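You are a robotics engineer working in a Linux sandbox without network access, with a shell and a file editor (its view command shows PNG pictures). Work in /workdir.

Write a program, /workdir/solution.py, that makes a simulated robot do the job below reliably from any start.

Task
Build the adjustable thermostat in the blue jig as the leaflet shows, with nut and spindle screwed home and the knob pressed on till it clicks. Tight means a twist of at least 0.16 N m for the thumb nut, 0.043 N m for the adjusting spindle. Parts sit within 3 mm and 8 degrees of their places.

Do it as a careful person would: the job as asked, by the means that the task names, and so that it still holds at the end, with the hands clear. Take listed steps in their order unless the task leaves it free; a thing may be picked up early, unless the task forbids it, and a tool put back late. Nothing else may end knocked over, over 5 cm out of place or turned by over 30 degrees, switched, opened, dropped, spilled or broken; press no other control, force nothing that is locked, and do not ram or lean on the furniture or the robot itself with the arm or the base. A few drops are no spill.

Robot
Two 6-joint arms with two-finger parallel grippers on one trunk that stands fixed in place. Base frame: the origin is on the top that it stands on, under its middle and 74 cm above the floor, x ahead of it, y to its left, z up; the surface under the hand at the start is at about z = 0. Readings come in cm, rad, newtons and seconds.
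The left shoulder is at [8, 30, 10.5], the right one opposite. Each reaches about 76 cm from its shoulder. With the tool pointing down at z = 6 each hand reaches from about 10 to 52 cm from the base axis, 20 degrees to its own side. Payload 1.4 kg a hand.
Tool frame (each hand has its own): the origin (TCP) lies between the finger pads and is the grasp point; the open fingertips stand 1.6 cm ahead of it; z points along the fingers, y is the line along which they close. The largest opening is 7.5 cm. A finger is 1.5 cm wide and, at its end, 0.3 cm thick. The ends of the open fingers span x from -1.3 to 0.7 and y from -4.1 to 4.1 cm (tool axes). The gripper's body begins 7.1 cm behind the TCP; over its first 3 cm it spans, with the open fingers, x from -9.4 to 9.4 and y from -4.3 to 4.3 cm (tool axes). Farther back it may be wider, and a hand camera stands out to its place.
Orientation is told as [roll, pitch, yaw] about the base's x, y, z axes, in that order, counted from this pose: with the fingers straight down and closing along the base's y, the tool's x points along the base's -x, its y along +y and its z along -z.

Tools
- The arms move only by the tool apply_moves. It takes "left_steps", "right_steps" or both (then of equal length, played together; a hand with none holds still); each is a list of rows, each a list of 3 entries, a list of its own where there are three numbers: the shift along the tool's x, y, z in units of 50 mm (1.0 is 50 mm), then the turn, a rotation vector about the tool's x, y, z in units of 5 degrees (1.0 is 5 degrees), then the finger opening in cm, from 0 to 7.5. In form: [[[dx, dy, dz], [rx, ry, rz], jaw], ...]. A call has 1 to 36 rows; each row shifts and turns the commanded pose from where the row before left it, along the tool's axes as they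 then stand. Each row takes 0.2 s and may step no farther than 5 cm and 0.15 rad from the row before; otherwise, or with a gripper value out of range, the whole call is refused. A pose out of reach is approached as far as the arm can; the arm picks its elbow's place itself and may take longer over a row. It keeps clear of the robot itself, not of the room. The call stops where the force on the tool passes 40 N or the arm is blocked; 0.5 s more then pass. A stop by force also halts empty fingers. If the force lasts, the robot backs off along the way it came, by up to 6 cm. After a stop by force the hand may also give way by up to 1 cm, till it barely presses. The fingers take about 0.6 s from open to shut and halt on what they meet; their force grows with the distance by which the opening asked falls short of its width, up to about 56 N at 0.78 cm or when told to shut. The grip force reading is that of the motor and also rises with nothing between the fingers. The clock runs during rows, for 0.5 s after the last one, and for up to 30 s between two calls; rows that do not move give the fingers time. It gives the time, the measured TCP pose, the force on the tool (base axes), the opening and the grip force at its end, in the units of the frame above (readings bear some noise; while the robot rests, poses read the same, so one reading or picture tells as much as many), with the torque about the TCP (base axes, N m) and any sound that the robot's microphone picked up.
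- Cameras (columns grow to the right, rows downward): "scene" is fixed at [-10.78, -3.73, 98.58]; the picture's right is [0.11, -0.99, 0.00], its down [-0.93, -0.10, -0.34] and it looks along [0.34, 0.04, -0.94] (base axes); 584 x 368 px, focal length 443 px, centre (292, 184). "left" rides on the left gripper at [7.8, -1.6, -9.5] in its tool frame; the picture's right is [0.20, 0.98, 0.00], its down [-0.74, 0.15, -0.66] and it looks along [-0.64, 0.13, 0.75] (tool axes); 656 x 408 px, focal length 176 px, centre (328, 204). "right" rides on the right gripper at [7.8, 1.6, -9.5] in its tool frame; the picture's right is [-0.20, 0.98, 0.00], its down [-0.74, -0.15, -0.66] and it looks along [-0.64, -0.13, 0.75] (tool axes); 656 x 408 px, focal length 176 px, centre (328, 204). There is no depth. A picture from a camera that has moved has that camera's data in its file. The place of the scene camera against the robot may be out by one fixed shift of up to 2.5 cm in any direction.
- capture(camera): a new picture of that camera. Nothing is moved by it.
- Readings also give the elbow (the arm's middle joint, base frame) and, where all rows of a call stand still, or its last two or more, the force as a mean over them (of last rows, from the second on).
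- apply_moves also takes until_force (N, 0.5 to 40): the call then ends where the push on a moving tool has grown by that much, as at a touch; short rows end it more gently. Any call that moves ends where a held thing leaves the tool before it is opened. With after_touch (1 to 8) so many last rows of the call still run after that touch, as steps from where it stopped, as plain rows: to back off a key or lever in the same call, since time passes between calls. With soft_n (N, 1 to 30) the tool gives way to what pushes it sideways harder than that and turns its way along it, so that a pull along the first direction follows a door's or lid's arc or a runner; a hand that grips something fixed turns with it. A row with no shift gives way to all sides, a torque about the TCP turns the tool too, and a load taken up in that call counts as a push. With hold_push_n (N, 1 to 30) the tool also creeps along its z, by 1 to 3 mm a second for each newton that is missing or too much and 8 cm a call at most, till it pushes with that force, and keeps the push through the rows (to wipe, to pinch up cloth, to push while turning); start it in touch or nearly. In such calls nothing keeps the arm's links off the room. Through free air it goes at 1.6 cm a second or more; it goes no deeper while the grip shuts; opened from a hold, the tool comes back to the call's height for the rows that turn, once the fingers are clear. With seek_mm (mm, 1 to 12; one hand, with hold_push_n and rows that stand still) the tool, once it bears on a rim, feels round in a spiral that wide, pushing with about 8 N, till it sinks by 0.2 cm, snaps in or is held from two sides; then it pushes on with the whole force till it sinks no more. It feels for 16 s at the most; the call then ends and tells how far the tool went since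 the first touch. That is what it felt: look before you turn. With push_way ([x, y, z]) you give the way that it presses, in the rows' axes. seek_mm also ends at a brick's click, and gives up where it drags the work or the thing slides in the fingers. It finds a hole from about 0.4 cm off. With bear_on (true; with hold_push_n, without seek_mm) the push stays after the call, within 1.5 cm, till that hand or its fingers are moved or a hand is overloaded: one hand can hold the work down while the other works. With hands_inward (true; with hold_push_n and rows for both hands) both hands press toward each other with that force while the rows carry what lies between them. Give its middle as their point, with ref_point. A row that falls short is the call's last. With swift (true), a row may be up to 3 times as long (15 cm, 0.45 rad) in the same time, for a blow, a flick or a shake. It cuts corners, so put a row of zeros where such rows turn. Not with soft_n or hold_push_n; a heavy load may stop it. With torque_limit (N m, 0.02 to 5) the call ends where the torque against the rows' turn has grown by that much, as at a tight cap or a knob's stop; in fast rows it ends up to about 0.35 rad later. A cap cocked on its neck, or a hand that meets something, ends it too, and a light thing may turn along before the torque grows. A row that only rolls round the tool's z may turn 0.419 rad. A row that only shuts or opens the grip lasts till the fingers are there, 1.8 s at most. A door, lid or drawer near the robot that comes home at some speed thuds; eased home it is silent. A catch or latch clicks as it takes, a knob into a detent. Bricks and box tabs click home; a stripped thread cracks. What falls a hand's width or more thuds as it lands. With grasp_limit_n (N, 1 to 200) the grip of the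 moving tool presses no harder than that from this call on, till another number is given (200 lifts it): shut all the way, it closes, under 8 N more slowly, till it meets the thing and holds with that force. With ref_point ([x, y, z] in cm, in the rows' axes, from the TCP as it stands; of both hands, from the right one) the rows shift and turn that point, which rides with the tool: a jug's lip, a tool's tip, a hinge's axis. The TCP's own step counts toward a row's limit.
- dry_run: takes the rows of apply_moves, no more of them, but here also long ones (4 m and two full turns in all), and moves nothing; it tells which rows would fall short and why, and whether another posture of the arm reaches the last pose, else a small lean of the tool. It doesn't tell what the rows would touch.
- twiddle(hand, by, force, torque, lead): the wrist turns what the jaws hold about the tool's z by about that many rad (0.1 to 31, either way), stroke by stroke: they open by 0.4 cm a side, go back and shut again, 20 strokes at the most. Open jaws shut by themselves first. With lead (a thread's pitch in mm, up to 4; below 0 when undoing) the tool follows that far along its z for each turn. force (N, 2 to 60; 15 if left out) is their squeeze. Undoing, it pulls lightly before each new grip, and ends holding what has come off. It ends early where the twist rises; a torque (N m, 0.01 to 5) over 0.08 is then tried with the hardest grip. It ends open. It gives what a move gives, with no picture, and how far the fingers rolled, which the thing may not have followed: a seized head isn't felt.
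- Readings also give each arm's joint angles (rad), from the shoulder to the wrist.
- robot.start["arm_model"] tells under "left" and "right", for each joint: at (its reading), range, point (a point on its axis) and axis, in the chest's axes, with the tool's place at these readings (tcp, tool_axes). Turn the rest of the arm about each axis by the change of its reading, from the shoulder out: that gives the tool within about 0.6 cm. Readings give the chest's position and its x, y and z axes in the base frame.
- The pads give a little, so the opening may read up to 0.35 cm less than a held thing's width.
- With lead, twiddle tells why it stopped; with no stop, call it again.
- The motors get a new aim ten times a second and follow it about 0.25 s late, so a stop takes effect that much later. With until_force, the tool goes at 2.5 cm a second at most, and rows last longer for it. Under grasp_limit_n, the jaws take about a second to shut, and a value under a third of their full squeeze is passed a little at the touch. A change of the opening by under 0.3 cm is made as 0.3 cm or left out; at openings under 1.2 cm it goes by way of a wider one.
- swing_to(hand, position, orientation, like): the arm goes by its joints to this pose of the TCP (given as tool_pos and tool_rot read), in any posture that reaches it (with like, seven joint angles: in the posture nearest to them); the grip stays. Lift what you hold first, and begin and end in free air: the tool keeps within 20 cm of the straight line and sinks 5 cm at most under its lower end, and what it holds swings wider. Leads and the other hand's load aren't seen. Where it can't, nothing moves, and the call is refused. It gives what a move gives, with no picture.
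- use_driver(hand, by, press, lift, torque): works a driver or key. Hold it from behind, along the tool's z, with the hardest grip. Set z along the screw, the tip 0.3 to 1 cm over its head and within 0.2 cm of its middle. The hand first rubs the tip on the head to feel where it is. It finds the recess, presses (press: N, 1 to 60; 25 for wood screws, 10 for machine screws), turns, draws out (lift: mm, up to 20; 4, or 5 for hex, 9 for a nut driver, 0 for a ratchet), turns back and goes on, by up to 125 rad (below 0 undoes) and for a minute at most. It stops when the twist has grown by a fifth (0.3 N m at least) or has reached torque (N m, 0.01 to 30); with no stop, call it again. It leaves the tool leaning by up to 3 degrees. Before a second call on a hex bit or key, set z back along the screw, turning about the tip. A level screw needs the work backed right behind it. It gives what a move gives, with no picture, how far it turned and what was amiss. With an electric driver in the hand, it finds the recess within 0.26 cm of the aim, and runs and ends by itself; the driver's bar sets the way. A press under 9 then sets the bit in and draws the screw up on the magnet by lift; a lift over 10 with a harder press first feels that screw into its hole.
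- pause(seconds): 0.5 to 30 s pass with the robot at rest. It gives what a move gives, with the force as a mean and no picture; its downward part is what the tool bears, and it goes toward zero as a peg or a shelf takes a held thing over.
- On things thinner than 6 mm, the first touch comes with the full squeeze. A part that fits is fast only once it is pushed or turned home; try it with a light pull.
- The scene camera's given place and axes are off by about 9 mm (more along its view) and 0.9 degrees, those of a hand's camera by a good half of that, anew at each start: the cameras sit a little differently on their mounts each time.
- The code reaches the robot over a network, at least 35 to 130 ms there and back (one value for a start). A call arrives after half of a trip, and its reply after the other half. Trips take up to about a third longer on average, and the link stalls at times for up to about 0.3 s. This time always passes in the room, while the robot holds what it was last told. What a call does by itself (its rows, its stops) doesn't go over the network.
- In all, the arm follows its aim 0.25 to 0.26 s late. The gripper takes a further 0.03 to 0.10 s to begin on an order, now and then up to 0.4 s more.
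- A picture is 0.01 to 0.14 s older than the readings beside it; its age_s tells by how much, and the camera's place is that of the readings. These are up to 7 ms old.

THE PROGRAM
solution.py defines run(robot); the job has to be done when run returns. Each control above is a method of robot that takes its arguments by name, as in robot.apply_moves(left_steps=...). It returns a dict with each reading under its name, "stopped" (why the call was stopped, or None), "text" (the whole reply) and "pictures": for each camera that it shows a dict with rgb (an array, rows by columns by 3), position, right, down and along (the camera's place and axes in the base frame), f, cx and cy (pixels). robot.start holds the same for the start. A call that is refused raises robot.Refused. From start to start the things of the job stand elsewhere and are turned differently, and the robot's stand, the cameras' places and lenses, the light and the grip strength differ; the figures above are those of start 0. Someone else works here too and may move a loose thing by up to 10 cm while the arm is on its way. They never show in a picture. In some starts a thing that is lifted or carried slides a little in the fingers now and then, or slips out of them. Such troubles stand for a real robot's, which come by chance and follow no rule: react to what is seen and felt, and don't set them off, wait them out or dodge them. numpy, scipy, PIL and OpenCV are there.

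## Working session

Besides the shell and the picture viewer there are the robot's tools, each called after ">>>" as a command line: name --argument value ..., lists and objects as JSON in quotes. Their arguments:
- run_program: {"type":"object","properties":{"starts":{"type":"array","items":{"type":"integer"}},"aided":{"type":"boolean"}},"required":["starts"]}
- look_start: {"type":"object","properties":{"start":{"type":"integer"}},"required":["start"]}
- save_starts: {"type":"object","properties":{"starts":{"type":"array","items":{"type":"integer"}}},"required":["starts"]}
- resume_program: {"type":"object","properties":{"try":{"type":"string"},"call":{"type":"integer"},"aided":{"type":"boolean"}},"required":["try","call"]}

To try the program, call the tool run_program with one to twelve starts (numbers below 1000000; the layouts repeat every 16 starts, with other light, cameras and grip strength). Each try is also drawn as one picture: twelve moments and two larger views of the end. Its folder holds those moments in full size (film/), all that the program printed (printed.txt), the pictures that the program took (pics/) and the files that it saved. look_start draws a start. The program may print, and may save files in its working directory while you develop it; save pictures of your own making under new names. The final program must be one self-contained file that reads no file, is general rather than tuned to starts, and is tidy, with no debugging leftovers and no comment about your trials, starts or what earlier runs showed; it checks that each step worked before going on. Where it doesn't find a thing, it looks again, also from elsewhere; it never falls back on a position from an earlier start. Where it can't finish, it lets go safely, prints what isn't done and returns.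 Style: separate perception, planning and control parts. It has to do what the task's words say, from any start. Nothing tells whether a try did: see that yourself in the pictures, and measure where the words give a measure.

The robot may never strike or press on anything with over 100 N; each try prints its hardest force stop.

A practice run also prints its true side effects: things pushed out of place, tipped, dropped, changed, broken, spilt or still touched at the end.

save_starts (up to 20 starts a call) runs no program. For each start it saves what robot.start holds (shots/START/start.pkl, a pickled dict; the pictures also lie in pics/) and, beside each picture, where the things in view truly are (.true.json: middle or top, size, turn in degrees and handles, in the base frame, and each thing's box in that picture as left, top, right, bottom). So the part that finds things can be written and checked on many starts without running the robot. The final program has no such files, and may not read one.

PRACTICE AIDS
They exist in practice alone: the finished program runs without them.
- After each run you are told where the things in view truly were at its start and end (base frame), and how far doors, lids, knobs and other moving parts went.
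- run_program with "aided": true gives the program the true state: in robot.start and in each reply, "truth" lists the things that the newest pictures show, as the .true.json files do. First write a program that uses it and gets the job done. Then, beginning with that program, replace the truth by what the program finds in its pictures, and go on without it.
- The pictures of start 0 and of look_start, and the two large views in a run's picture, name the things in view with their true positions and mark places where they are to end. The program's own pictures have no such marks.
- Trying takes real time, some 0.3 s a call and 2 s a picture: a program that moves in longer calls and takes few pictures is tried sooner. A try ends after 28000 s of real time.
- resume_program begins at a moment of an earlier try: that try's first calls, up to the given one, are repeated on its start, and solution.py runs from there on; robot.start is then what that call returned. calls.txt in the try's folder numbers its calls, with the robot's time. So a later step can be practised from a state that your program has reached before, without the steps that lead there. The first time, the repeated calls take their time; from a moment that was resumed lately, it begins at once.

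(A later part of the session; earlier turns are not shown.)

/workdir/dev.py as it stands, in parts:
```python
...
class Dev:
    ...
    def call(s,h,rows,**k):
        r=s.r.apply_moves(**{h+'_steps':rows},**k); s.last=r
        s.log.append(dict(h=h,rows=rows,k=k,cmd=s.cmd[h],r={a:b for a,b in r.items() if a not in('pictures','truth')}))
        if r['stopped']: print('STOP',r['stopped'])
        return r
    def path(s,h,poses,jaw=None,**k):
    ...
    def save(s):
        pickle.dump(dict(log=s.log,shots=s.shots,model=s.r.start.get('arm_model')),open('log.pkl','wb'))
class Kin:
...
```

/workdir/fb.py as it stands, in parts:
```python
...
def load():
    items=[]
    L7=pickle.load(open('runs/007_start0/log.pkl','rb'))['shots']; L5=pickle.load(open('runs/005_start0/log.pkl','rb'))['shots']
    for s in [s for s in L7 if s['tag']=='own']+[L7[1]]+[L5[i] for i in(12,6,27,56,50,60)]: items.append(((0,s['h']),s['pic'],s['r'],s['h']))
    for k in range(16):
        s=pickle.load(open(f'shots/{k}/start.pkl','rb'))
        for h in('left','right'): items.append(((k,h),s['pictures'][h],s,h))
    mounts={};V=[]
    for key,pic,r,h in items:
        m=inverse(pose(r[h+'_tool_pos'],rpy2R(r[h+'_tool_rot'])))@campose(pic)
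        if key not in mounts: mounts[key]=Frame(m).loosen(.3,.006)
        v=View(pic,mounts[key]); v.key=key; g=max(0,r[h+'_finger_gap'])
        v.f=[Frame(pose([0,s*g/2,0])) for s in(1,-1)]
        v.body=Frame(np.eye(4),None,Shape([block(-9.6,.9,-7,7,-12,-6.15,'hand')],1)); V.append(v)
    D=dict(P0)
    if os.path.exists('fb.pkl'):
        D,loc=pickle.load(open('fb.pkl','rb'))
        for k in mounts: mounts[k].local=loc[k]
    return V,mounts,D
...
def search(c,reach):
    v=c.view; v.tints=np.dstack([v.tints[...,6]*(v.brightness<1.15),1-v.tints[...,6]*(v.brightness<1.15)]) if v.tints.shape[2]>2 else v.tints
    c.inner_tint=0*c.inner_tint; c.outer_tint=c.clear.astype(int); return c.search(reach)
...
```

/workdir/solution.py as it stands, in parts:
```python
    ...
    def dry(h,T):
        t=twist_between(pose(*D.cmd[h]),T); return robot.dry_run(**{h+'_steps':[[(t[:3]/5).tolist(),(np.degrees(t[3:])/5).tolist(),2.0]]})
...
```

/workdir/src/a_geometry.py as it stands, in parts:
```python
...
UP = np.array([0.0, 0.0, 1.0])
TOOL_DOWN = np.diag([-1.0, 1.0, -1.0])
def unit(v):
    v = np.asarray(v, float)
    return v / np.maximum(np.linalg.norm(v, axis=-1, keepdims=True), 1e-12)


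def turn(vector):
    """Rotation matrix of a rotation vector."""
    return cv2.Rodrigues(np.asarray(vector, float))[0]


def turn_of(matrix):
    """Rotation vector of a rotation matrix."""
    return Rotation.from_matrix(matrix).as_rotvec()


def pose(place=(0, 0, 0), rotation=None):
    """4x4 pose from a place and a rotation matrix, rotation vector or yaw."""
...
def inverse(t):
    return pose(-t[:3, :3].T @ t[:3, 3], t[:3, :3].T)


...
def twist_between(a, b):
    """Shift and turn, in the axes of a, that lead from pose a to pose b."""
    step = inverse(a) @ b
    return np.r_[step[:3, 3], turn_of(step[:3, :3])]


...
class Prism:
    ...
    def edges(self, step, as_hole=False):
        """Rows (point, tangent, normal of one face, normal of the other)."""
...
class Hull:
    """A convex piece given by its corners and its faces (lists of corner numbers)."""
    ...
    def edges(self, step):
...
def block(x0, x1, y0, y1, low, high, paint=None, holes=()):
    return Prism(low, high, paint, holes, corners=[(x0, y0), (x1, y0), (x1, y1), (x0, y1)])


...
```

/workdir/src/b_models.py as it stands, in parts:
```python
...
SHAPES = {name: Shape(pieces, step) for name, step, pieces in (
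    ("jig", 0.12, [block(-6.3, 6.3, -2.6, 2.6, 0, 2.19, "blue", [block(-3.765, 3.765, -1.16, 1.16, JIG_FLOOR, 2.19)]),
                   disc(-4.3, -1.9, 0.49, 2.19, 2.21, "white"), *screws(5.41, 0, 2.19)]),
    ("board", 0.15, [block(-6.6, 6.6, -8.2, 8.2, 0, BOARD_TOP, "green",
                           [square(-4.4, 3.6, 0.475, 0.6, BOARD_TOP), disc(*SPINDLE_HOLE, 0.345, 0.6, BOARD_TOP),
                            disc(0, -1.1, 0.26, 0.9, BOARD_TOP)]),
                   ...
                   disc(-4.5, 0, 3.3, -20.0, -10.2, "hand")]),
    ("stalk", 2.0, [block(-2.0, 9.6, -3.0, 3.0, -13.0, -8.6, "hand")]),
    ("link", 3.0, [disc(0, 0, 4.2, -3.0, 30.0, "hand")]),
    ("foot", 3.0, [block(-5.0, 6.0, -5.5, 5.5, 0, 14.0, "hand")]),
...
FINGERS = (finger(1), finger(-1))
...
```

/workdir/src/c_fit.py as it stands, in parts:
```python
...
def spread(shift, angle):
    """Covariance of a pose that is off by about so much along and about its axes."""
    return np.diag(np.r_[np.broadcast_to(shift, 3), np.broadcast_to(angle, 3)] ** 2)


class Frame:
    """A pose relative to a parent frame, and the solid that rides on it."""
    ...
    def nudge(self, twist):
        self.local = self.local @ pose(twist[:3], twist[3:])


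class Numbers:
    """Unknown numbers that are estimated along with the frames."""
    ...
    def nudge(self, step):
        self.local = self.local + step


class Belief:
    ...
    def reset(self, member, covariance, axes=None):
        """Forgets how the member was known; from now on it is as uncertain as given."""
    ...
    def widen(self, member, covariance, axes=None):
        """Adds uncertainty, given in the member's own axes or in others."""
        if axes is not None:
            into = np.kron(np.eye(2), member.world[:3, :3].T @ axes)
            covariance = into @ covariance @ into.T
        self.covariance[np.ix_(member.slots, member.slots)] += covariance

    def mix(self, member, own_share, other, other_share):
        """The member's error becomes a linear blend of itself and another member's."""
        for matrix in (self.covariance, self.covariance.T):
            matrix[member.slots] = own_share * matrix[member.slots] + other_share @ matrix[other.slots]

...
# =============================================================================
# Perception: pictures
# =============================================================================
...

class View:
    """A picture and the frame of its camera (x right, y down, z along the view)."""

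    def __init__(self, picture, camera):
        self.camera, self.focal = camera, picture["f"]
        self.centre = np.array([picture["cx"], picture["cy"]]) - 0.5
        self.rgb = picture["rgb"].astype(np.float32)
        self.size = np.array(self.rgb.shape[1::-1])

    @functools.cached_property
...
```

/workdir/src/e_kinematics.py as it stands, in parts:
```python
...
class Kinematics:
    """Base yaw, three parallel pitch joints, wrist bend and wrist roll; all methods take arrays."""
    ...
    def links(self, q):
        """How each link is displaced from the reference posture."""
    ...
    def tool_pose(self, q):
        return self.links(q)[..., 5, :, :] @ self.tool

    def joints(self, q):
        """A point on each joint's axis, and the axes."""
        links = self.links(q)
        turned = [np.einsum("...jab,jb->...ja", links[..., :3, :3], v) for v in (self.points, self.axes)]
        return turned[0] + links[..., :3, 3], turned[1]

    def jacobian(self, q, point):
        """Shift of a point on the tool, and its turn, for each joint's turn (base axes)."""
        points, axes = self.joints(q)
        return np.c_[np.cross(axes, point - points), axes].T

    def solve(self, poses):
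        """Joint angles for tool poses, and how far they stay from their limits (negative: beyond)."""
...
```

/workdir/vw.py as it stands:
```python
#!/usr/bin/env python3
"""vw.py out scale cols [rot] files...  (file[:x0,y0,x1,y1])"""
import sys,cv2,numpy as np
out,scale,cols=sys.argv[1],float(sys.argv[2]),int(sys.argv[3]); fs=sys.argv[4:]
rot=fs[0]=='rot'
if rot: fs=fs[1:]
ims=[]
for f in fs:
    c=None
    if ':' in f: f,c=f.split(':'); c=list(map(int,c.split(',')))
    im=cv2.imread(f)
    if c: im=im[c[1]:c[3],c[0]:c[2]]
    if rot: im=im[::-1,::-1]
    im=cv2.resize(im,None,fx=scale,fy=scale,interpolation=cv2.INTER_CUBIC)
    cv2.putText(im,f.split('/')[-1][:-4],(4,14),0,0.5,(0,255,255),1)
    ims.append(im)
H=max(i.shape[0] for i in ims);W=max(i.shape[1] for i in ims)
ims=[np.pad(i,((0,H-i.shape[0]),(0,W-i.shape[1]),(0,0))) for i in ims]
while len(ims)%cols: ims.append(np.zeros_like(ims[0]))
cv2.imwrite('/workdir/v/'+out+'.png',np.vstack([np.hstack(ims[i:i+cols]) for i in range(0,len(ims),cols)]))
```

View /workdir/runs/010_start5/film.png

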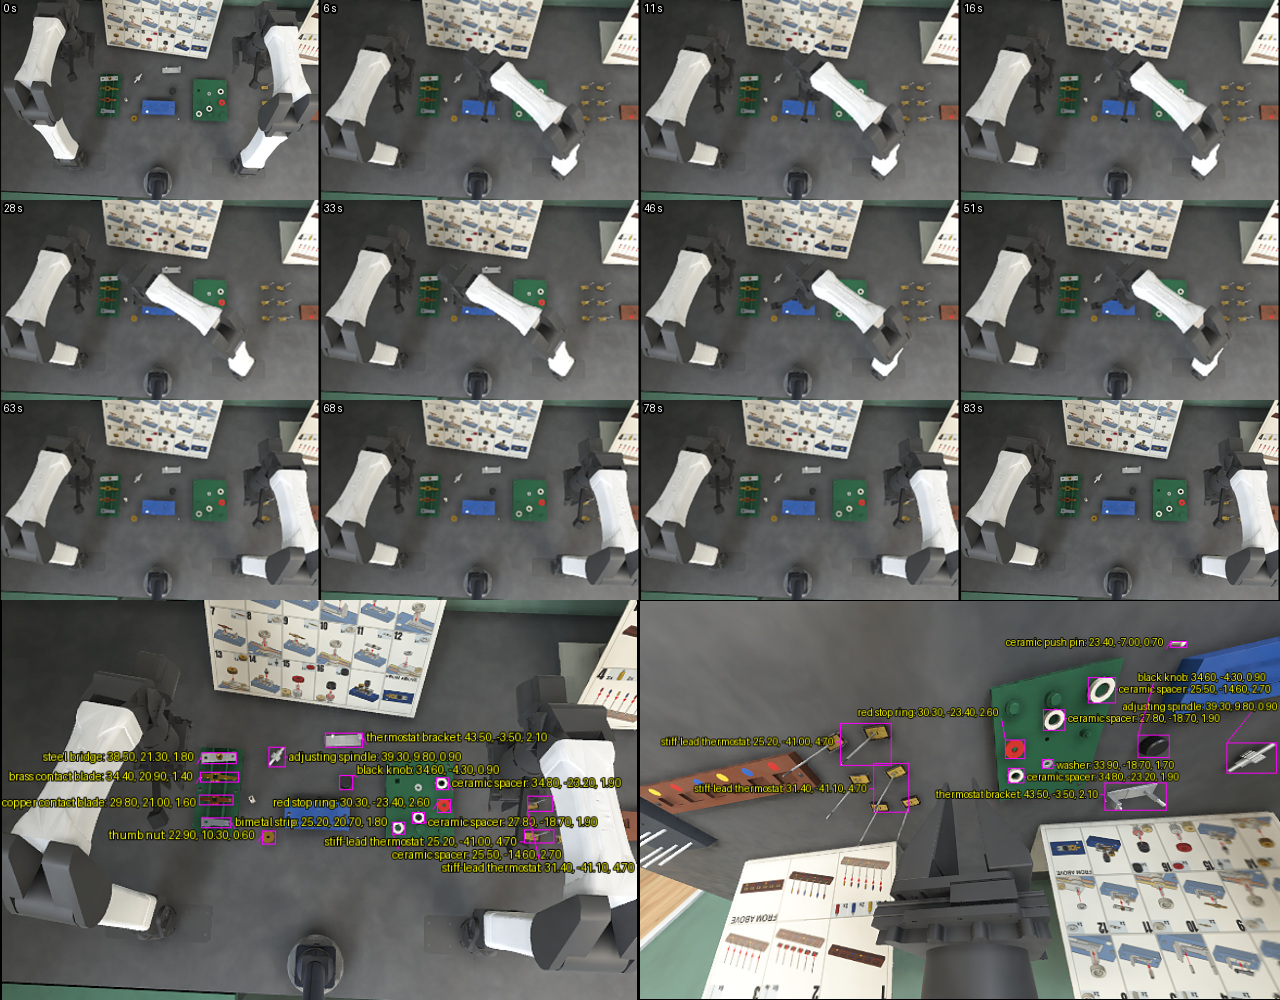

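```bash
cd /workdir && cat > /tmp/t.py <<'E'
import sys; sys.path[:0]=['/workdir/src','/workdir']
from e_kinematics import *
import pickle,re,collections
from scipy.optimize import minimize
np.set_printoptions(precision=1,suppress=True,linewidth=200)
log,model=pickle.load(open('runs/010_start5/dry.pkl','rb'))
K={h:Kinematics(model[h],np.array([0.02,0,10.5])) for h in model}
why=np.array([(re.search(r'row 1: ([^;]*);',t) or [0,'ok'])[1][-4:] for q,qo,t in log]); last=np.array(['no clear' in t for q,qo,t in log])
Q=np.array([l[0] for l in log]);QO=np.array([l[1] for l in log])
def sph(h,q,x):
    k=K[h]; L=k.links(q); T=L[:,5]@k.tool; s=-1 if h=='left' else 1; P,A=k.joints(q)
    H=np.array([[0,0,0,x[0]],[-1.2,0,-2.5,x[1]],[-3,0,-5,x[2]],[-4.4,2,-8,x[3]],[-4.4,-2,-8,x[3]],[-4.4,0,-12.5,x[4]],[-4.4,0,-16.6,x[4]],[7.8,1.6*s,-10.3,x[5]],[3,s,-11.5,x[6]]])
    C=[np.einsum('nab,mb->nma',T[:,:3,:3],H[:,:3])+T[:,None,:3,3]]; R=[H[:,3]]
    C.append(P[:,4:5]);R.append([x[7]])
    t=np.linspace(0,1,6)[None,:,None]
    C.append(P[:,3:4]*(1-t)+P[:,2:3]*t);R.append([x[8]]*6)
    C.append(P[:,2:3]*(1-t)+P[:,1:2]*t);R.append([x[9]]*6)
    C.append(P[:,:1]+np.array([[0,0,0],[0,0,-4.]]));R.append([x[10]]*2)
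    return np.concatenate(C,1),np.concatenate(R)
def clear(x):
    a,r=sph('left',Q,x); b,_=sph('right',QO,x)
    d=np.linalg.norm(a[:,:,None]-b[:,None],axis=3)-r[:,None]-r
    arm=d.reshape(len(a),-1).min(1)
    trunk=(np.linalg.norm(a[...,:2],axis=2)-r-x[11]).min(1)
    own=(np.linalg.norm(a[:,:10,None]-a[:,None,17:],axis=3)-r[:10,None]-r[17:]).reshape(len(a),-1).min(1)
    return arm,trunk,own
x0=np.array([1.6,2.5,3.6,4.4,4,2,1.5,4,4.3,4.3,5,4.5])
use=(why=='ok')|last; y=np.where(why=='ok',1,-1)
def cost(x): c=np.min(clear(x),0); return np.logaddexp(0,-y*c*2.5)[use].sum()+.5*((x-x0)**2).sum()
for x in (x0,minimize(cost,x0).x):
    c=np.array(clear(x)); m=c.min(0); print(x,cost(x))
    print(' ok but hit',np.sort(m[why=='ok'])[:25]); print(' bad but clear',np.sort(m[last])[::-1][:25], c.argmin(0)[last][np.argsort(-m[last])][:25],why[last][np.argsort(-m[last])][:12])
E
python3 /tmp/t.py
```

```text
[1.6 2.5 3.6 4.4 4.  2.  1.5 4.  4.3 4.3 5.  4.5] 297.25832575236024
 ok but hit [-6.2 -6.  -5.5 -5.1 -4.9 -4.6 -3.8 -3.7 -3.7 -2.6 -2.5 -2.4 -2.4 -2.3 -2.1 -2.  -1.9 -1.9 -1.9 -1.8 -1.6 -1.6 -1.4 -1.2 -1.2]
 bad but clear [3.7 2.8 2.6 2.1 2.  1.8 1.5 1.2 1.2 1.  1.  1.  0.8 0.7 0.7 0.6 0.4 0.3 0.3 0.2 0.2 0.2 0.2 0.1 0.1] [0 2 2 0 2 0 0 0 2 0 2 0 0 0 0 0 0 0 0 0 0 0 2 0 2] [' arm' 'body' 'body' ' arm' 'body' ' arm' ' arm' ' arm' 'body' ' arm' 'body' ' arm']
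[2.9 2.4 2.7 2.9 4.4 0.4 0.4 5.5 1.4 5.5 7.8 2.3] 127.79577460310354
 ok but hit [-3.  -2.  -1.9 -1.8 -1.5 -1.5 -1.3 -1.1 -1.1 -1.1 -0.9 -0.9 -0.8 -0.7 -0.5 -0.4 -0.4 -0.2 -0.1  0.1  0.1  0.2  0.2  0.3  0.4]
 bad but clear [ 1.9  1.6  1.4  1.3  1.2  1.1  0.8  0.6  0.6  0.6  0.5  0.5  0.4  0.3  0.3  0.3  0.1  0.  -0.  -0.  -0.1 -0.1 -0.1 -0.1 -0.2] [0 0 1 2 0 2 0 0 1 1 2 2 2 0 1 0 0 0 0 2 0 1 2 0 2] [' arm' ' arm' 'body' 'body' ' arm' 'body' ' arm' ' arm' 'body' 'body' 'body' 'body']
```

```bash
cd /workdir && cat > /tmp/t.py <<'E'
import sys; sys.path[:0]=['/workdir/src','/workdir']
from e_kinematics import *
import pickle
np.set_printoptions(precision=1,suppress=True,linewidth=200)
log,model=pickle.load(open('runs/010_start5/dry.pkl','rb'))
K=Kinematics(model['left'],np.array([0.02,0,10.5]))
for q in ([0,-.5,2.2,.05,1.57,0],[0,-.5,1.9,1.3,1.57,0],[0,-.3,1.7,1.3,1.57,0],[.4,-.2,1.7,1.4,1.57,.4]): print(K.tool_pose(q)[:3,3],K.joints(q)[0][2:5].ravel())
print(K.solve(pose([27,18,15],TOOL_DOWN)),K.solve(pose([26,20,18],turn([0,-.15,0])@TOOL_DOWN)))
print([len(s.edges) for s in FINGERS],{k:len(s.edges) for k,s in SHAPES.items()})
E
python3 /tmp/t.py; ./vw.py a 2.2 2 runs/010_start5/film/04_28s.png runs/010_start5/pics/005_scene.png; ls runs/006_start0/pics | head -30
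```

```text
[43.3 30.  27.9] [-4.6 30.  33.7 20.4 30.  36.5 28.4 30.  39. ]
[24.8 30.  20.1] [-4.6 30.  33.7 18.5 30.  43.7 25.2 30.  38.7]
[29.6 30.  22.2] [ 0.2 30.  35.7 23.3 30.  45.8 30.1 30.  40.8]
[26.1 19.6 19.8] [ 3.  31.3 36.4 25.1 21.9 44.1 30.3 19.7 37.9]
(array([0.4, 0. , 1.7, 1.4, 1.6, 0.4]), np.float64(0.12036586945717942)) (array([ 0.4, -0.1,  1.7,  1.4,  1.6,  0.4]), np.float64(0.11135262523001299))
[436, 436] {'jig': 1066, 'board': 1492, 'rack': 1768, 'bracket': 1213, 'bimetal': 624, 'copper': 654, 'brass': 670, 'bridge': 790, 'spacer': 278, 'washer': 216, 'ring': 252, 'nut': 240, 'pin': 50, 'tube': 472, 'knob': 259, 'spindle': 300, 'palm': 122, 'stalk': 44, 'link': 18, 'foot': 52, 'trunk': 40}
000_left.json
000_left.png
000_right.json
000_right.png
000_scene.json
000_scene.png
003_left.json
003_left.png
005_left.json
005_left.png
007_left.json
007_left.png
010_left.json
010_left.png
012_left.json
012_left.png
014_left.json
014_left.png
016_left.json
016_left.png
018_left.json
018_left.png
021_left.json
021_left.png
023_left.json
023_left.png
025_left.json
025_left.png
027_left.json
027_left.png
```

View /workdir/v/a.png

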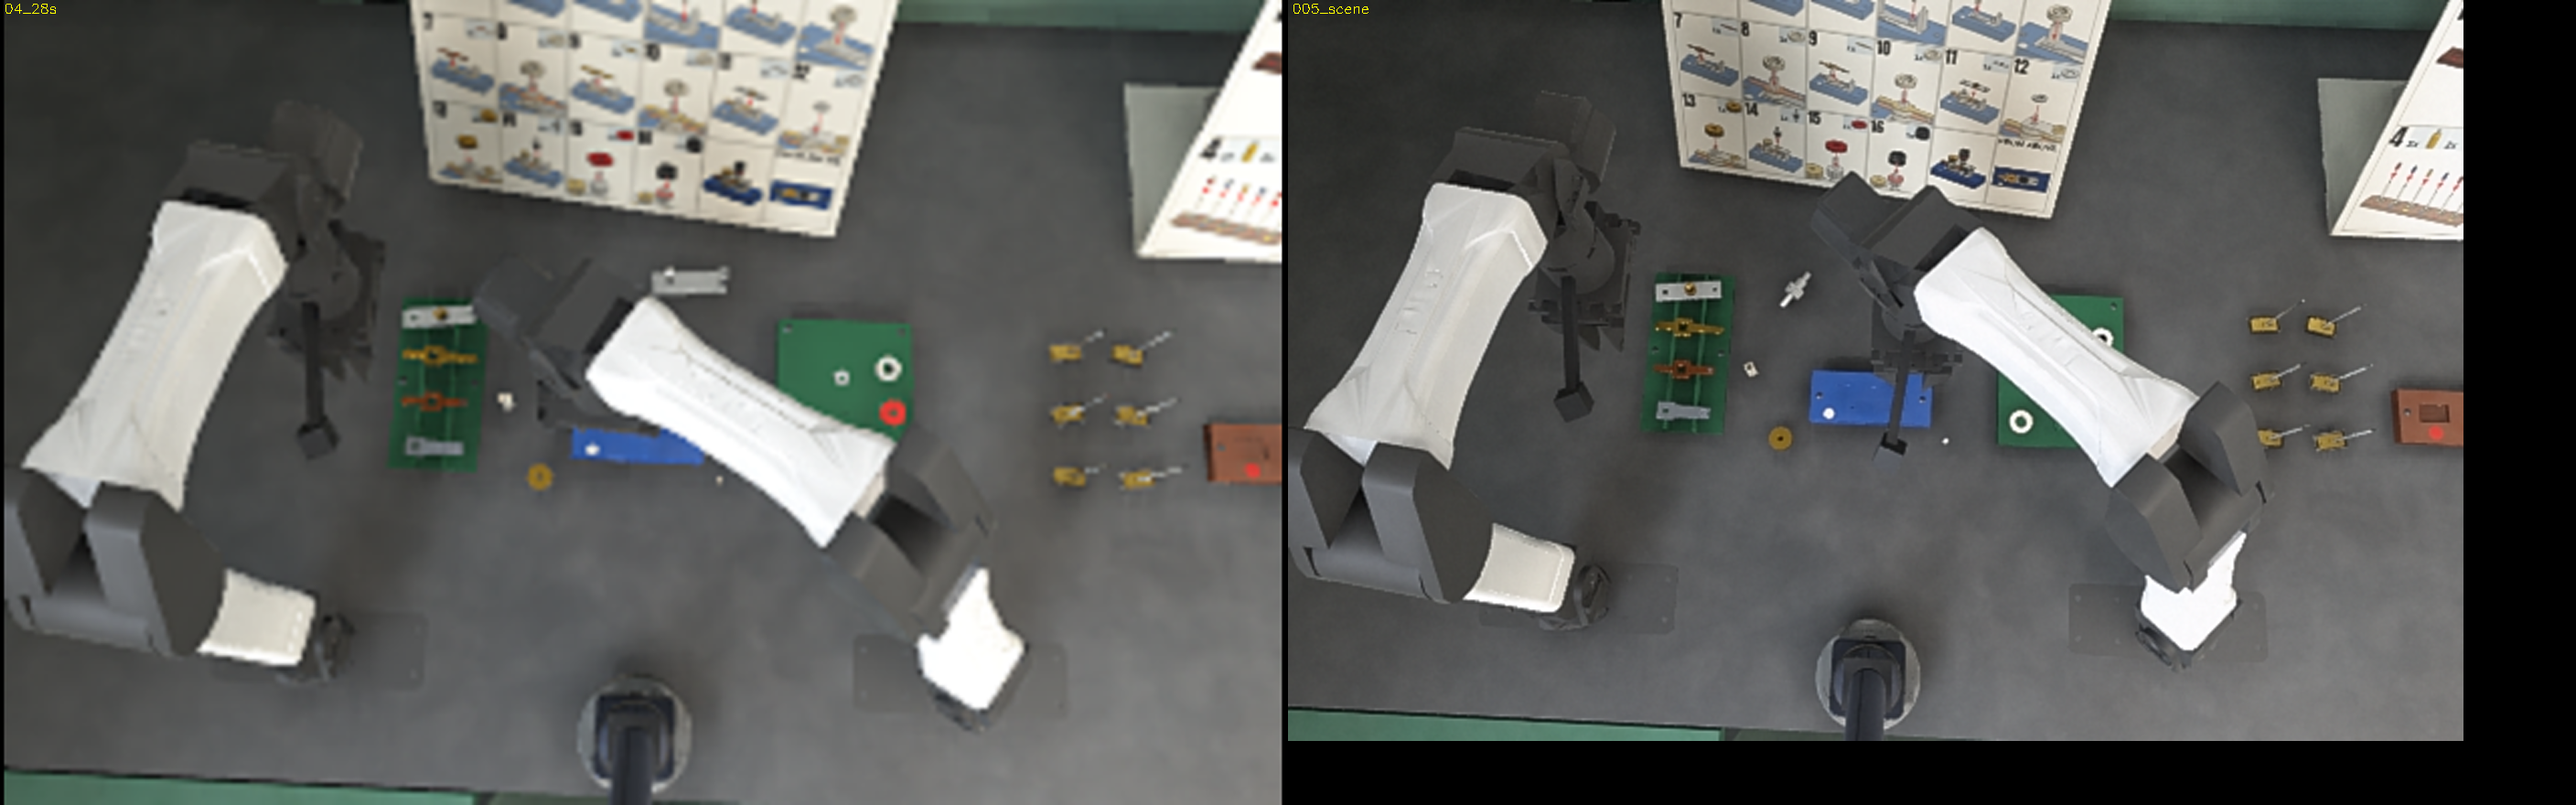

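```bash
cd /workdir && python3 - <<'E'
import re
s=open('src/b_models.py').read()
s=s.replace('''    ("stalk", 2.0, [block(-2.0, 9.6, -3.0, 3.0, -13.0, -8.6, "hand")]),
''','''    ("stalk", 1.5, [block(6.9, 9.9, -3.0, 3.0, -12.0, -8.8, "hand"), block(-1.0, 6.9, -2.0, 2.0, -16.0, -10.5, "hand")]),
    ("leaflet", 3.0, [Hull([(x, y, z) for x in (-21.5, 21.5) for y, z in ((0, 0), (13.0, 27.0), (27.0, 0))],
                           [(0, 1, 2), (3, 4, 5), (0, 1, 4, 3), (1, 2, 5, 4), (2, 0, 3, 5)], "white")]),
''')
open('src/b_models.py','w').write(s)
E
cat > src/f_arm.py <<'E'
from e_kinematics import *
# =============================================================================
# Control: moving the soft arms
# =============================================================================

# Friction holds each joint till its command lies some way off.  A command that goes past that
# dead zone for one row and comes back makes a fine step; a longer move is led by the drag.
DEAD_ZONE = np.array([11.0, 29.5, 21.4, 15.2, 18.0, 17.7]) * 1e-3
PULSE_GAIN = np.array([0.76, 0.89, 0.79, 0.59, 0.61, 0.6])
DRAG = np.array([8.5, 19.0, 13.0, 11.5, 13.0, 12.5]) * 1e-3
SAG = np.array([0.0, 2.5, 2.3, 0.0, 0.0, 0.0]) * 1e-3
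SCATTER = np.array([2.5, 3.2, 2.8, 1.8, 1.8, 1.5]) * 1e-3
PLAY = np.array([3.3, 0.5, 0.5, 1.5, 2.4, 0.5]) * 1e-3
JOINT_SETS = np.array(list(itertools.product((0, 1), repeat=6)))[1:]

# What parts the true arm from the readings: joint offsets, flex per N m, the base's shift and tilt.
USUAL_FAULTS = np.r_[np.zeros(9), 0.01, 0.01, 0.01, np.zeros(6)]
FAULT_SPREAD = np.r_[np.full(6, 0.028), 0, 0.002, 0.003, 0.006, 0.006, 0.006, np.full(3, 0.3), 0.018, 0.018, 0.005]
HAND_BALLS = np.array([(0, 0, 0, 2.6), (-1.2, 0, -2.5, 2.7), (-3, 0, -5, 3.4), (-4.4, 2, -8, 4.0), (-4.4, -2, -8, 4.0),
                       (-4.4, 0, -12.5, 4.3), (-4.4, 0, -16.6, 4.3), (8.4, 0, -10.4, 2.8), (3, 0, -13, 1.8)])
BALL_RADII = np.r_[HAND_BALLS[:, 3], 5.2, np.full(6, 4.0), np.full(5, 4.8), 7.0, 7.0]
OWN_BASE = slice(-7, None)
MAX_GAP = 7.5


class Setback(Exception):
    """A step did not work as planned."""


@functools.cache
def hand_points(gap):
    """Points on the edges of a hand with its fingers so far apart (tool frame)."""
    fingers = [np.vstack([shape.edges[::4, :3], shape.pieces[0].corners]) + [0, side * gap / 2, 0]
               for shape, side in zip(FINGERS, (1, -1))]
    return np.vstack(fingers + [SHAPES[name].edges[:, :3] for name in ("palm", "stalk")])


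def carry_all(poses, points):
    return points @ np.swapaxes(poses[..., :3, :3], -1, -2) + poses[..., None, :3, 3]


class Arm:
    """One arm: where its hand truly is, and how to bring it elsewhere."""

    def __init__(self, rig, side):
        start, self.belief = rig.robot.start, rig.belief
        self.rig, self.side = rig, side
        self.kinematics = Kinematics(start["arm_model"][side], start["chest position"])
        self.command = self._reading(start)
        self.q, self.jaw, self.load = self.kinematics.solve(self.command)[0], MAX_GAP, None
        self.dead_zone = np.array([DEAD_ZONE, DEAD_ZONE])
        self.faults = self.belief.reset(Numbers(USUAL_FAULTS), np.diag(FAULT_SPREAD ** 2))
        self.hand = self.belief.reset(Frame(self.hand_pose(self.q)), spread(0.1, 0.005))
        self.belief.mix(self.hand, 1.0, self.faults, self._fault_rates(self.q))
        mount = inverse(self.command) @ camera_pose(start["pictures"][side])
        self.camera = self.belief.reset(Frame(mount, self.hand), spread(0.4, 0.007))
        self.fingers = [Frame(np.eye(4), self.hand, shape, "finger") for shape in FINGERS]
        self.body = [Frame(np.eye(4), self.hand, SHAPES[name]) for name in ("palm", "stalk")]
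        self.links = [Frame(np.eye(4), None, SHAPES["link"]) for _ in range(2)]
        self.foot = Frame(pose(self.kinematics.points[0] * [1, 1, 0]), None, SHAPES["foot"])
        self.absorb(start)

    # ---- the true arm ----

    def _reading(self, reply):
        turned = Rotation.from_euler("xyz", reply[self.side + "_tool_rot"]).as_matrix()
        return pose(reply[self.side + "_tool_pos"], turned @ TOOL_DOWN)

    def _weight_torques(self, q):
        """What the weight of the links beyond each joint puts on it, in N m."""
        points, axes = self.kinematics.joints(q)
        hand = carry_all(self.kinematics.tool_pose(q), np.array([[-3.5, 0, -10.0]]))
        centres = np.concatenate([(points[..., 1:3, :] + points[..., 2:4, :]) / 2, points[..., 4:5, :], hand], -2)
        weights = np.array([0.12, 0.1, 0.05, 0.09]) * (np.arange(6)[:, None] < [2, 3, 4, 6])
        levers = weights @ centres - weights.sum(1)[:, None] * points
        return (np.cross(UP, levers) * axes).sum(-1)

    def _bend(self, q):
        return self.faults.local[:6] + self.faults.local[6:12] * self._weight_torques(q)

    def _base(self):
        foot = self.kinematics.points[0]
        return pose(foot + self.faults.local[12:15], self.faults.local[15:]) @ pose(-foot)

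    def _fault_rates(self, q):
        """The hand's twist for each unit of each fault."""
        tool = self.kinematics.tool_pose(q + self._bend(q))
        joints = self.kinematics.jacobian(q + self._bend(q), tool[:3, 3])
        base = np.eye(6)
        base[:3, 3:] = np.cross(np.eye(3), tool[:3, 3] - self.kinematics.points[0]).T
        return np.kron(np.eye(2), tool[:3, :3].T) @ np.c_[joints, joints * self._weight_torques(q), base]

    def hand_pose(self, q):
        """Where the hand truly is at these joint readings."""
        return self._base() @ self.kinematics.tool_pose(q + self._bend(q))

    def posture(self, hand_poses):
        """Joint readings that put the hand there, and their margin to the joints' limits."""
        true, margin = self.kinematics.solve(inverse(self._base()) @ hand_poses)
        q, limits = true - self._bend(true), self.kinematics.range
        return q, np.minimum(margin, np.minimum(q - limits[:, 0], limits[:, 1] - q).min(-1))

    def balls(self, q):
        """Centres of balls of BALL_RADII that cover the whole arm."""
        points = self.kinematics.joints(q)[0]
        shares = np.linspace(0, 1, 6)[:, None]
        links = [points[..., j:j + 1, :] * (1 - shares) + points[..., j - 1:j, :] * shares for j in (3, 2)]
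        return np.concatenate([carry_all(self.hand_pose(q), HAND_BALLS[:, :3]), points[..., 4:5, :], links[0],
                               links[1][..., 1:, :], points[..., :1, :] - np.outer([0, 4], UP)], -2)

    @property
    def solids(self):
        return [*self.fingers, *self.body, *self.links, self.foot]

    def absorb(self, reply):
        """Follows a reading; the hand's own error fades as the posture changes."""
        q = self.kinematics.solve(self._reading(reply))[0]
        step = np.abs(q - self.q)
        keep = np.exp(-np.linalg.norm(step) / 0.25)
        residue, before = twist_between(self.hand_pose(self.q), self.hand.local), self._fault_rates(self.q)
        self.q, self.hand.local, rates = q, self.hand_pose(q), self._fault_rates(q)
        self.hand.nudge(keep * residue)
        self.belief.mix(self.hand, keep, self.faults, rates - keep * before)
        play = rates[:, :6] * np.minimum(0.7 * step, 1.3 * PLAY)
        self.belief.widen(self.hand, (1 - keep ** 2) * spread(0.1, 0.005) + play @ play.T + spread(0.004, 0.0004))
        self.gap = max(reply[self.side + "_finger_gap"], 0.0)
        for finger, side in zip(self.fingers, (1, -1)):
            finger.local = pose((0, side * self.gap / 2, 0))
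        points = self.kinematics.joints(q)[0]
        for link, start, end in zip(self.links, points[1:3], points[2:4]):
            link.local = pose(start, unit(np.cross(UP, end - start)) * np.arccos(unit(end - start)[2]))

    def view(self):
        return View(self.rig.robot.capture(camera=self.side)["pictures"][self.side], self.camera)

    # ---- moves ----

    def _rows(self, postures):
        poses = [self.command, *self.kinematics.tool_pose(np.array(postures))]
        twists = [twist_between(a, b) for a, b in zip(poses, poses[1:])]
        return [[(t[:3] / 5).tolist(), (np.degrees(t[3:]) / 5).tolist(), float(self.jaw)] for t in twists]

    def _send(self, postures, **options):
        """Commands these joint angles, one row each."""
        for first in range(0, len(postures), 36):
            batch = postures[first:first + 36]
            reply = self.rig.ask("apply_moves", **{self.side + "_steps": self._rows(batch)}, **options)
            self.command = self.kinematics.tool_pose(batch[-1])
            if reply["stopped"] or "short" in reply["text"]:
                self.relax()
                raise Setback(f"the {self.side} arm was stopped: {reply['stopped'] or 'out of reach'}")
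        return reply

    def relax(self):
        """Sets the command to where the arm is, so that it presses on nothing."""
        here = self.kinematics.tool_pose(self.q - SAG)
        self.rig.ask("swing_to", hand=self.side, position=here[:3, 3].tolist(),
                     orientation=Rotation.from_matrix(here[:3, :3] @ TOOL_DOWN).as_euler("xyz").tolist())
        self.command = here

    def objection(self, postures):
        """What the robot itself has against going through these postures, if anything."""
        text = self.rig.robot.dry_run(**{self.side + "_steps": self._rows(postures)})["text"]
        return text if "short" in text else ""

    def glide(self, postures, pace=3.0):
        """Goes through the postures along straight lines in joint space, at most `pace` cm a row."""
        commands = []
        for start, end in zip([self.q, *postures], postures):
            line = self.kinematics.tool_pose(np.linspace(start, end, 9))
            length = np.linalg.norm(np.diff(line[:, :3, 3], axis=0), axis=1).max() * 8
            swing = np.linalg.norm(turn_of(np.swapaxes(line[:-1, :3, :3], 1, 2) @ line[1:, :3, :3]), axis=1).max() * 8
            count = int(1.25 * max(length / pace, swing / 0.1)) + 1
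            shares = np.arange(1, count + 1) / count
            shares = shares - np.sin(2 * np.pi * shares) / (8 * np.pi)
            lead = DRAG * np.clip((end - start) / 0.002, -1, 1) - SAG
            commands += [start + share * (end - start) + lead for share in (*shares, 1.0)]
        self._send([*commands, commands[-1], postures[-1] - SAG])

    def _pulse(self, step):
        start, ways = self.q, ((step > 0).astype(int), np.arange(6))
        self._send([start + np.sign(step) * self.dead_zone[ways] + step / PULSE_GAIN - SAG, start + step - SAG])
        lacking = np.clip(np.sign(step) * (start + step - self.q), -0.004, 0.004) / PULSE_GAIN
        self.dead_zone[ways] = np.clip(self.dead_zone[ways] + 0.25 * lacking, 0.7 * DEAD_ZONE, 1.35 * DEAD_ZONE)

    def _best_step(self, frame, axes, miss, tolerance):
        """The joint step, by as few joints as will do, that is likely to leave the least miss."""
        rates = np.kron(np.eye(2), axes.T) @ self.kinematics.jacobian(self.q, frame.place) / tolerance[:, None]
        strength = (rates ** 2).sum(0)
        used = rates * JOINT_SETS[:, None, :]
        normal = np.swapaxes(used, 1, 2) @ used + np.diag(1e-3 * strength + 1e-6)
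        steps = np.linalg.solve(normal, ((miss / tolerance) @ used)[..., None])[..., 0]
        left = ((steps @ rates.T - miss / tolerance) ** 2).sum(1)
        return steps[(left + JOINT_SETS @ (strength * SCATTER ** 2) + 1e-3 * steps ** 2 @ strength).argmin()]

    def settle(self, frame, goal, tolerance, tries=8):
        """Brings a frame that rides on the hand to the goal, within a tolerance in the goal's axes."""
        for _ in range(tries):
            miss = miss_of(frame, goal)
            if (np.abs(miss) < tolerance).all():
                return True
            step = self._best_step(frame, goal[:3, :3], miss, tolerance)
            if np.abs(step).max() < 0.025:
                self._pulse(step)
            else:
                self.glide([self.q + step], pace=0.6)
        return bool((np.abs(miss_of(frame, goal)) < tolerance).all())

    def open(self, gap):
        self.jaw = min(gap, MAX_GAP)
        self._send([self.q - SAG])

    def shut(self, force):
        self.jaw = 0.0
        self._send([self.q - SAG] * 2, grasp_limit_n=force)


def miss_of(frame, goal):
    """The shift and turn, in the goal's axes, that the frame lacks."""
    return -twist_between(goal, frame.world)


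class Rig:
    """The robot with both its arms, which follow every reading."""

    def __init__(self, robot, belief):
        self.robot, self.belief = robot, belief
        self.arms = [Arm(self, side) for side in ("left", "right")]

    def ask(self, control, **arguments):
        reply = getattr(self.robot, control)(**arguments)
        for arm in self.arms:
            arm.absorb(reply)
        return reply

    def other(self, arm):
        return self.arms[1 - self.arms.index(arm)]
E
python3 - <<'E'
s=open('/workdir/src/c_fit.py').read()
s=s.replace('''class View:
''','''def camera_pose(picture):
    """Where the robot takes the picture's camera to be."""
    axes = np.transpose([picture["right"], picture["down"], picture["along"]])
    return pose(picture["position"], Rotation.from_matrix(axes).as_matrix())


class View:
''')
open('/workdir/src/c_fit.py','w').write(s)
E
python3 -c "
import pickle
s=pickle.load(open('/workdir/shots/0/start.pkl','rb'));p=s['pictures']['left'];print({k:v for k,v in p.items() if k!='rgb'})
for k in range(16):
    s=pickle.load(open(f'/workdir/shots/{k}/start.pkl','rb'));print(s['chest position'],s['chest axes'][0],s['arm_model']['left']['point'][0],s['left_tool_pos'],s['right_tool_pos'])"; cat /workdir/runs/005_start0/pics/004_left.json
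```

```text
{'position': array([32.18, 27.9 , 21.09]), 'right': array([-0.2071,  0.9783, -0.0072]), 'down': array([0.7451, 0.1624, 0.6469]), 'along': array([ 0.634 ,  0.1285, -0.7626]), 'f': 176.2, 'cx': 328.0, 'cy': 204.0, 'age_s': 0.035}
[0.02, -0.0, 10.5] [1.0, 0.0, 0.0] [6.0, 30.0, -4.09] [39.77, 29.46, 11.48] [39.8, -29.43, 12.21]
[0.01, -0.01, 10.5] [1.0, 0.0, 0.0] [6.0, 30.0, -4.09] [39.74, 29.47, 11.48] [39.78, -29.48, 12.18]
[0.01, -0.01, 10.52] [1.0, 0.0, 0.0] [6.0, 30.0, -4.09] [39.79, 29.46, 11.52] [39.81, -29.48, 12.24]
[-0.01, 0.0, 10.5] [1.0, 0.0, 0.0] [6.0, 30.0, -4.09] [38.73, 21.97, 13.62] [39.79, -29.4, 12.22]
[-0.0, -0.01, 10.49] [1.0, 0.0, 0.0] [6.0, 30.0, -4.09] [39.77, 29.4, 11.47] [39.79, -29.43, 12.18]
[0.0, -0.0, 10.5] [1.0, 0.0, 0.0] [6.0, 30.0, -4.09] [39.8, 29.45, 11.63] [39.86, -29.46, 12.23]
[-0.02, 0.01, 10.5] [1.0, 0.0, 0.0] [6.0, 30.0, -4.09] [39.79, 29.45, 11.43] [39.85, -29.54, 12.23]
[-0.0, -0.01, 10.5] [1.0, 0.0, 0.0] [6.0, 30.0, -4.09] [39.72, 29.43, 11.94] [39.7, -29.5, 12.56]
[-0.0, 0.0, 10.53] [1.0, 0.0, 0.0] [6.0, 30.0, -4.09] [39.78, 29.4, 12.45] [39.76, -29.42, 12.2]
[-0.02, 0.01, 10.49] [1.0, 0.0, 0.0] [6.0, 30.0, -4.09] [39.76, 29.44, 11.48] [39.8, -29.42, 12.25]
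[-0.01, 0.01, 10.48] [1.0, 0.0, 0.0] [6.0, 30.0, -4.09] [39.76, 29.46, 11.43] [39.88, -29.48, 12.16]
[0.02, -0.02, 10.5] [1.0, 0.0, 0.0] [6.0, 30.0, -4.09] [39.73, 29.4, 11.49] [39.73, -29.45, 12.24]
[0.01, -0.01, 10.5] [1.0, 0.0, 0.0] [6.0, 30.0, -4.09] [39.7, 29.41, 11.46] [39.78, -29.49, 12.23]
[0.01, 0.0, 10.5] [1.0, 0.0, 0.0] [6.0, 30.0, -4.09] [39.76, 29.42, 11.44] [39.76, -29.41, 12.21]
[0.01, 0.01, 10.51] [1.0, 0.0, 0.0] [6.0, 30.0, -4.09] [39.73, 29.41, 10.95] [39.76, -29.39, 12.16]
[0.01, 0.02, 10.51] [1.0, 0.0, 0.0] [6.0, 30.0, -4.09] [39.61, 29.44, 11.66] [39.75, -29.44, 12.32]
{"position": [37.62, 20.17, 15.41], "right": [-0.6209, 0.2141, -0.7541], "down": [-0.1469, 0.9132, 0.3803], "along": [0.77, 0.3469, -0.5355], "f": 176.2, "cx": 328.0, "cy": 204.0, "age_s": 0.019}
```

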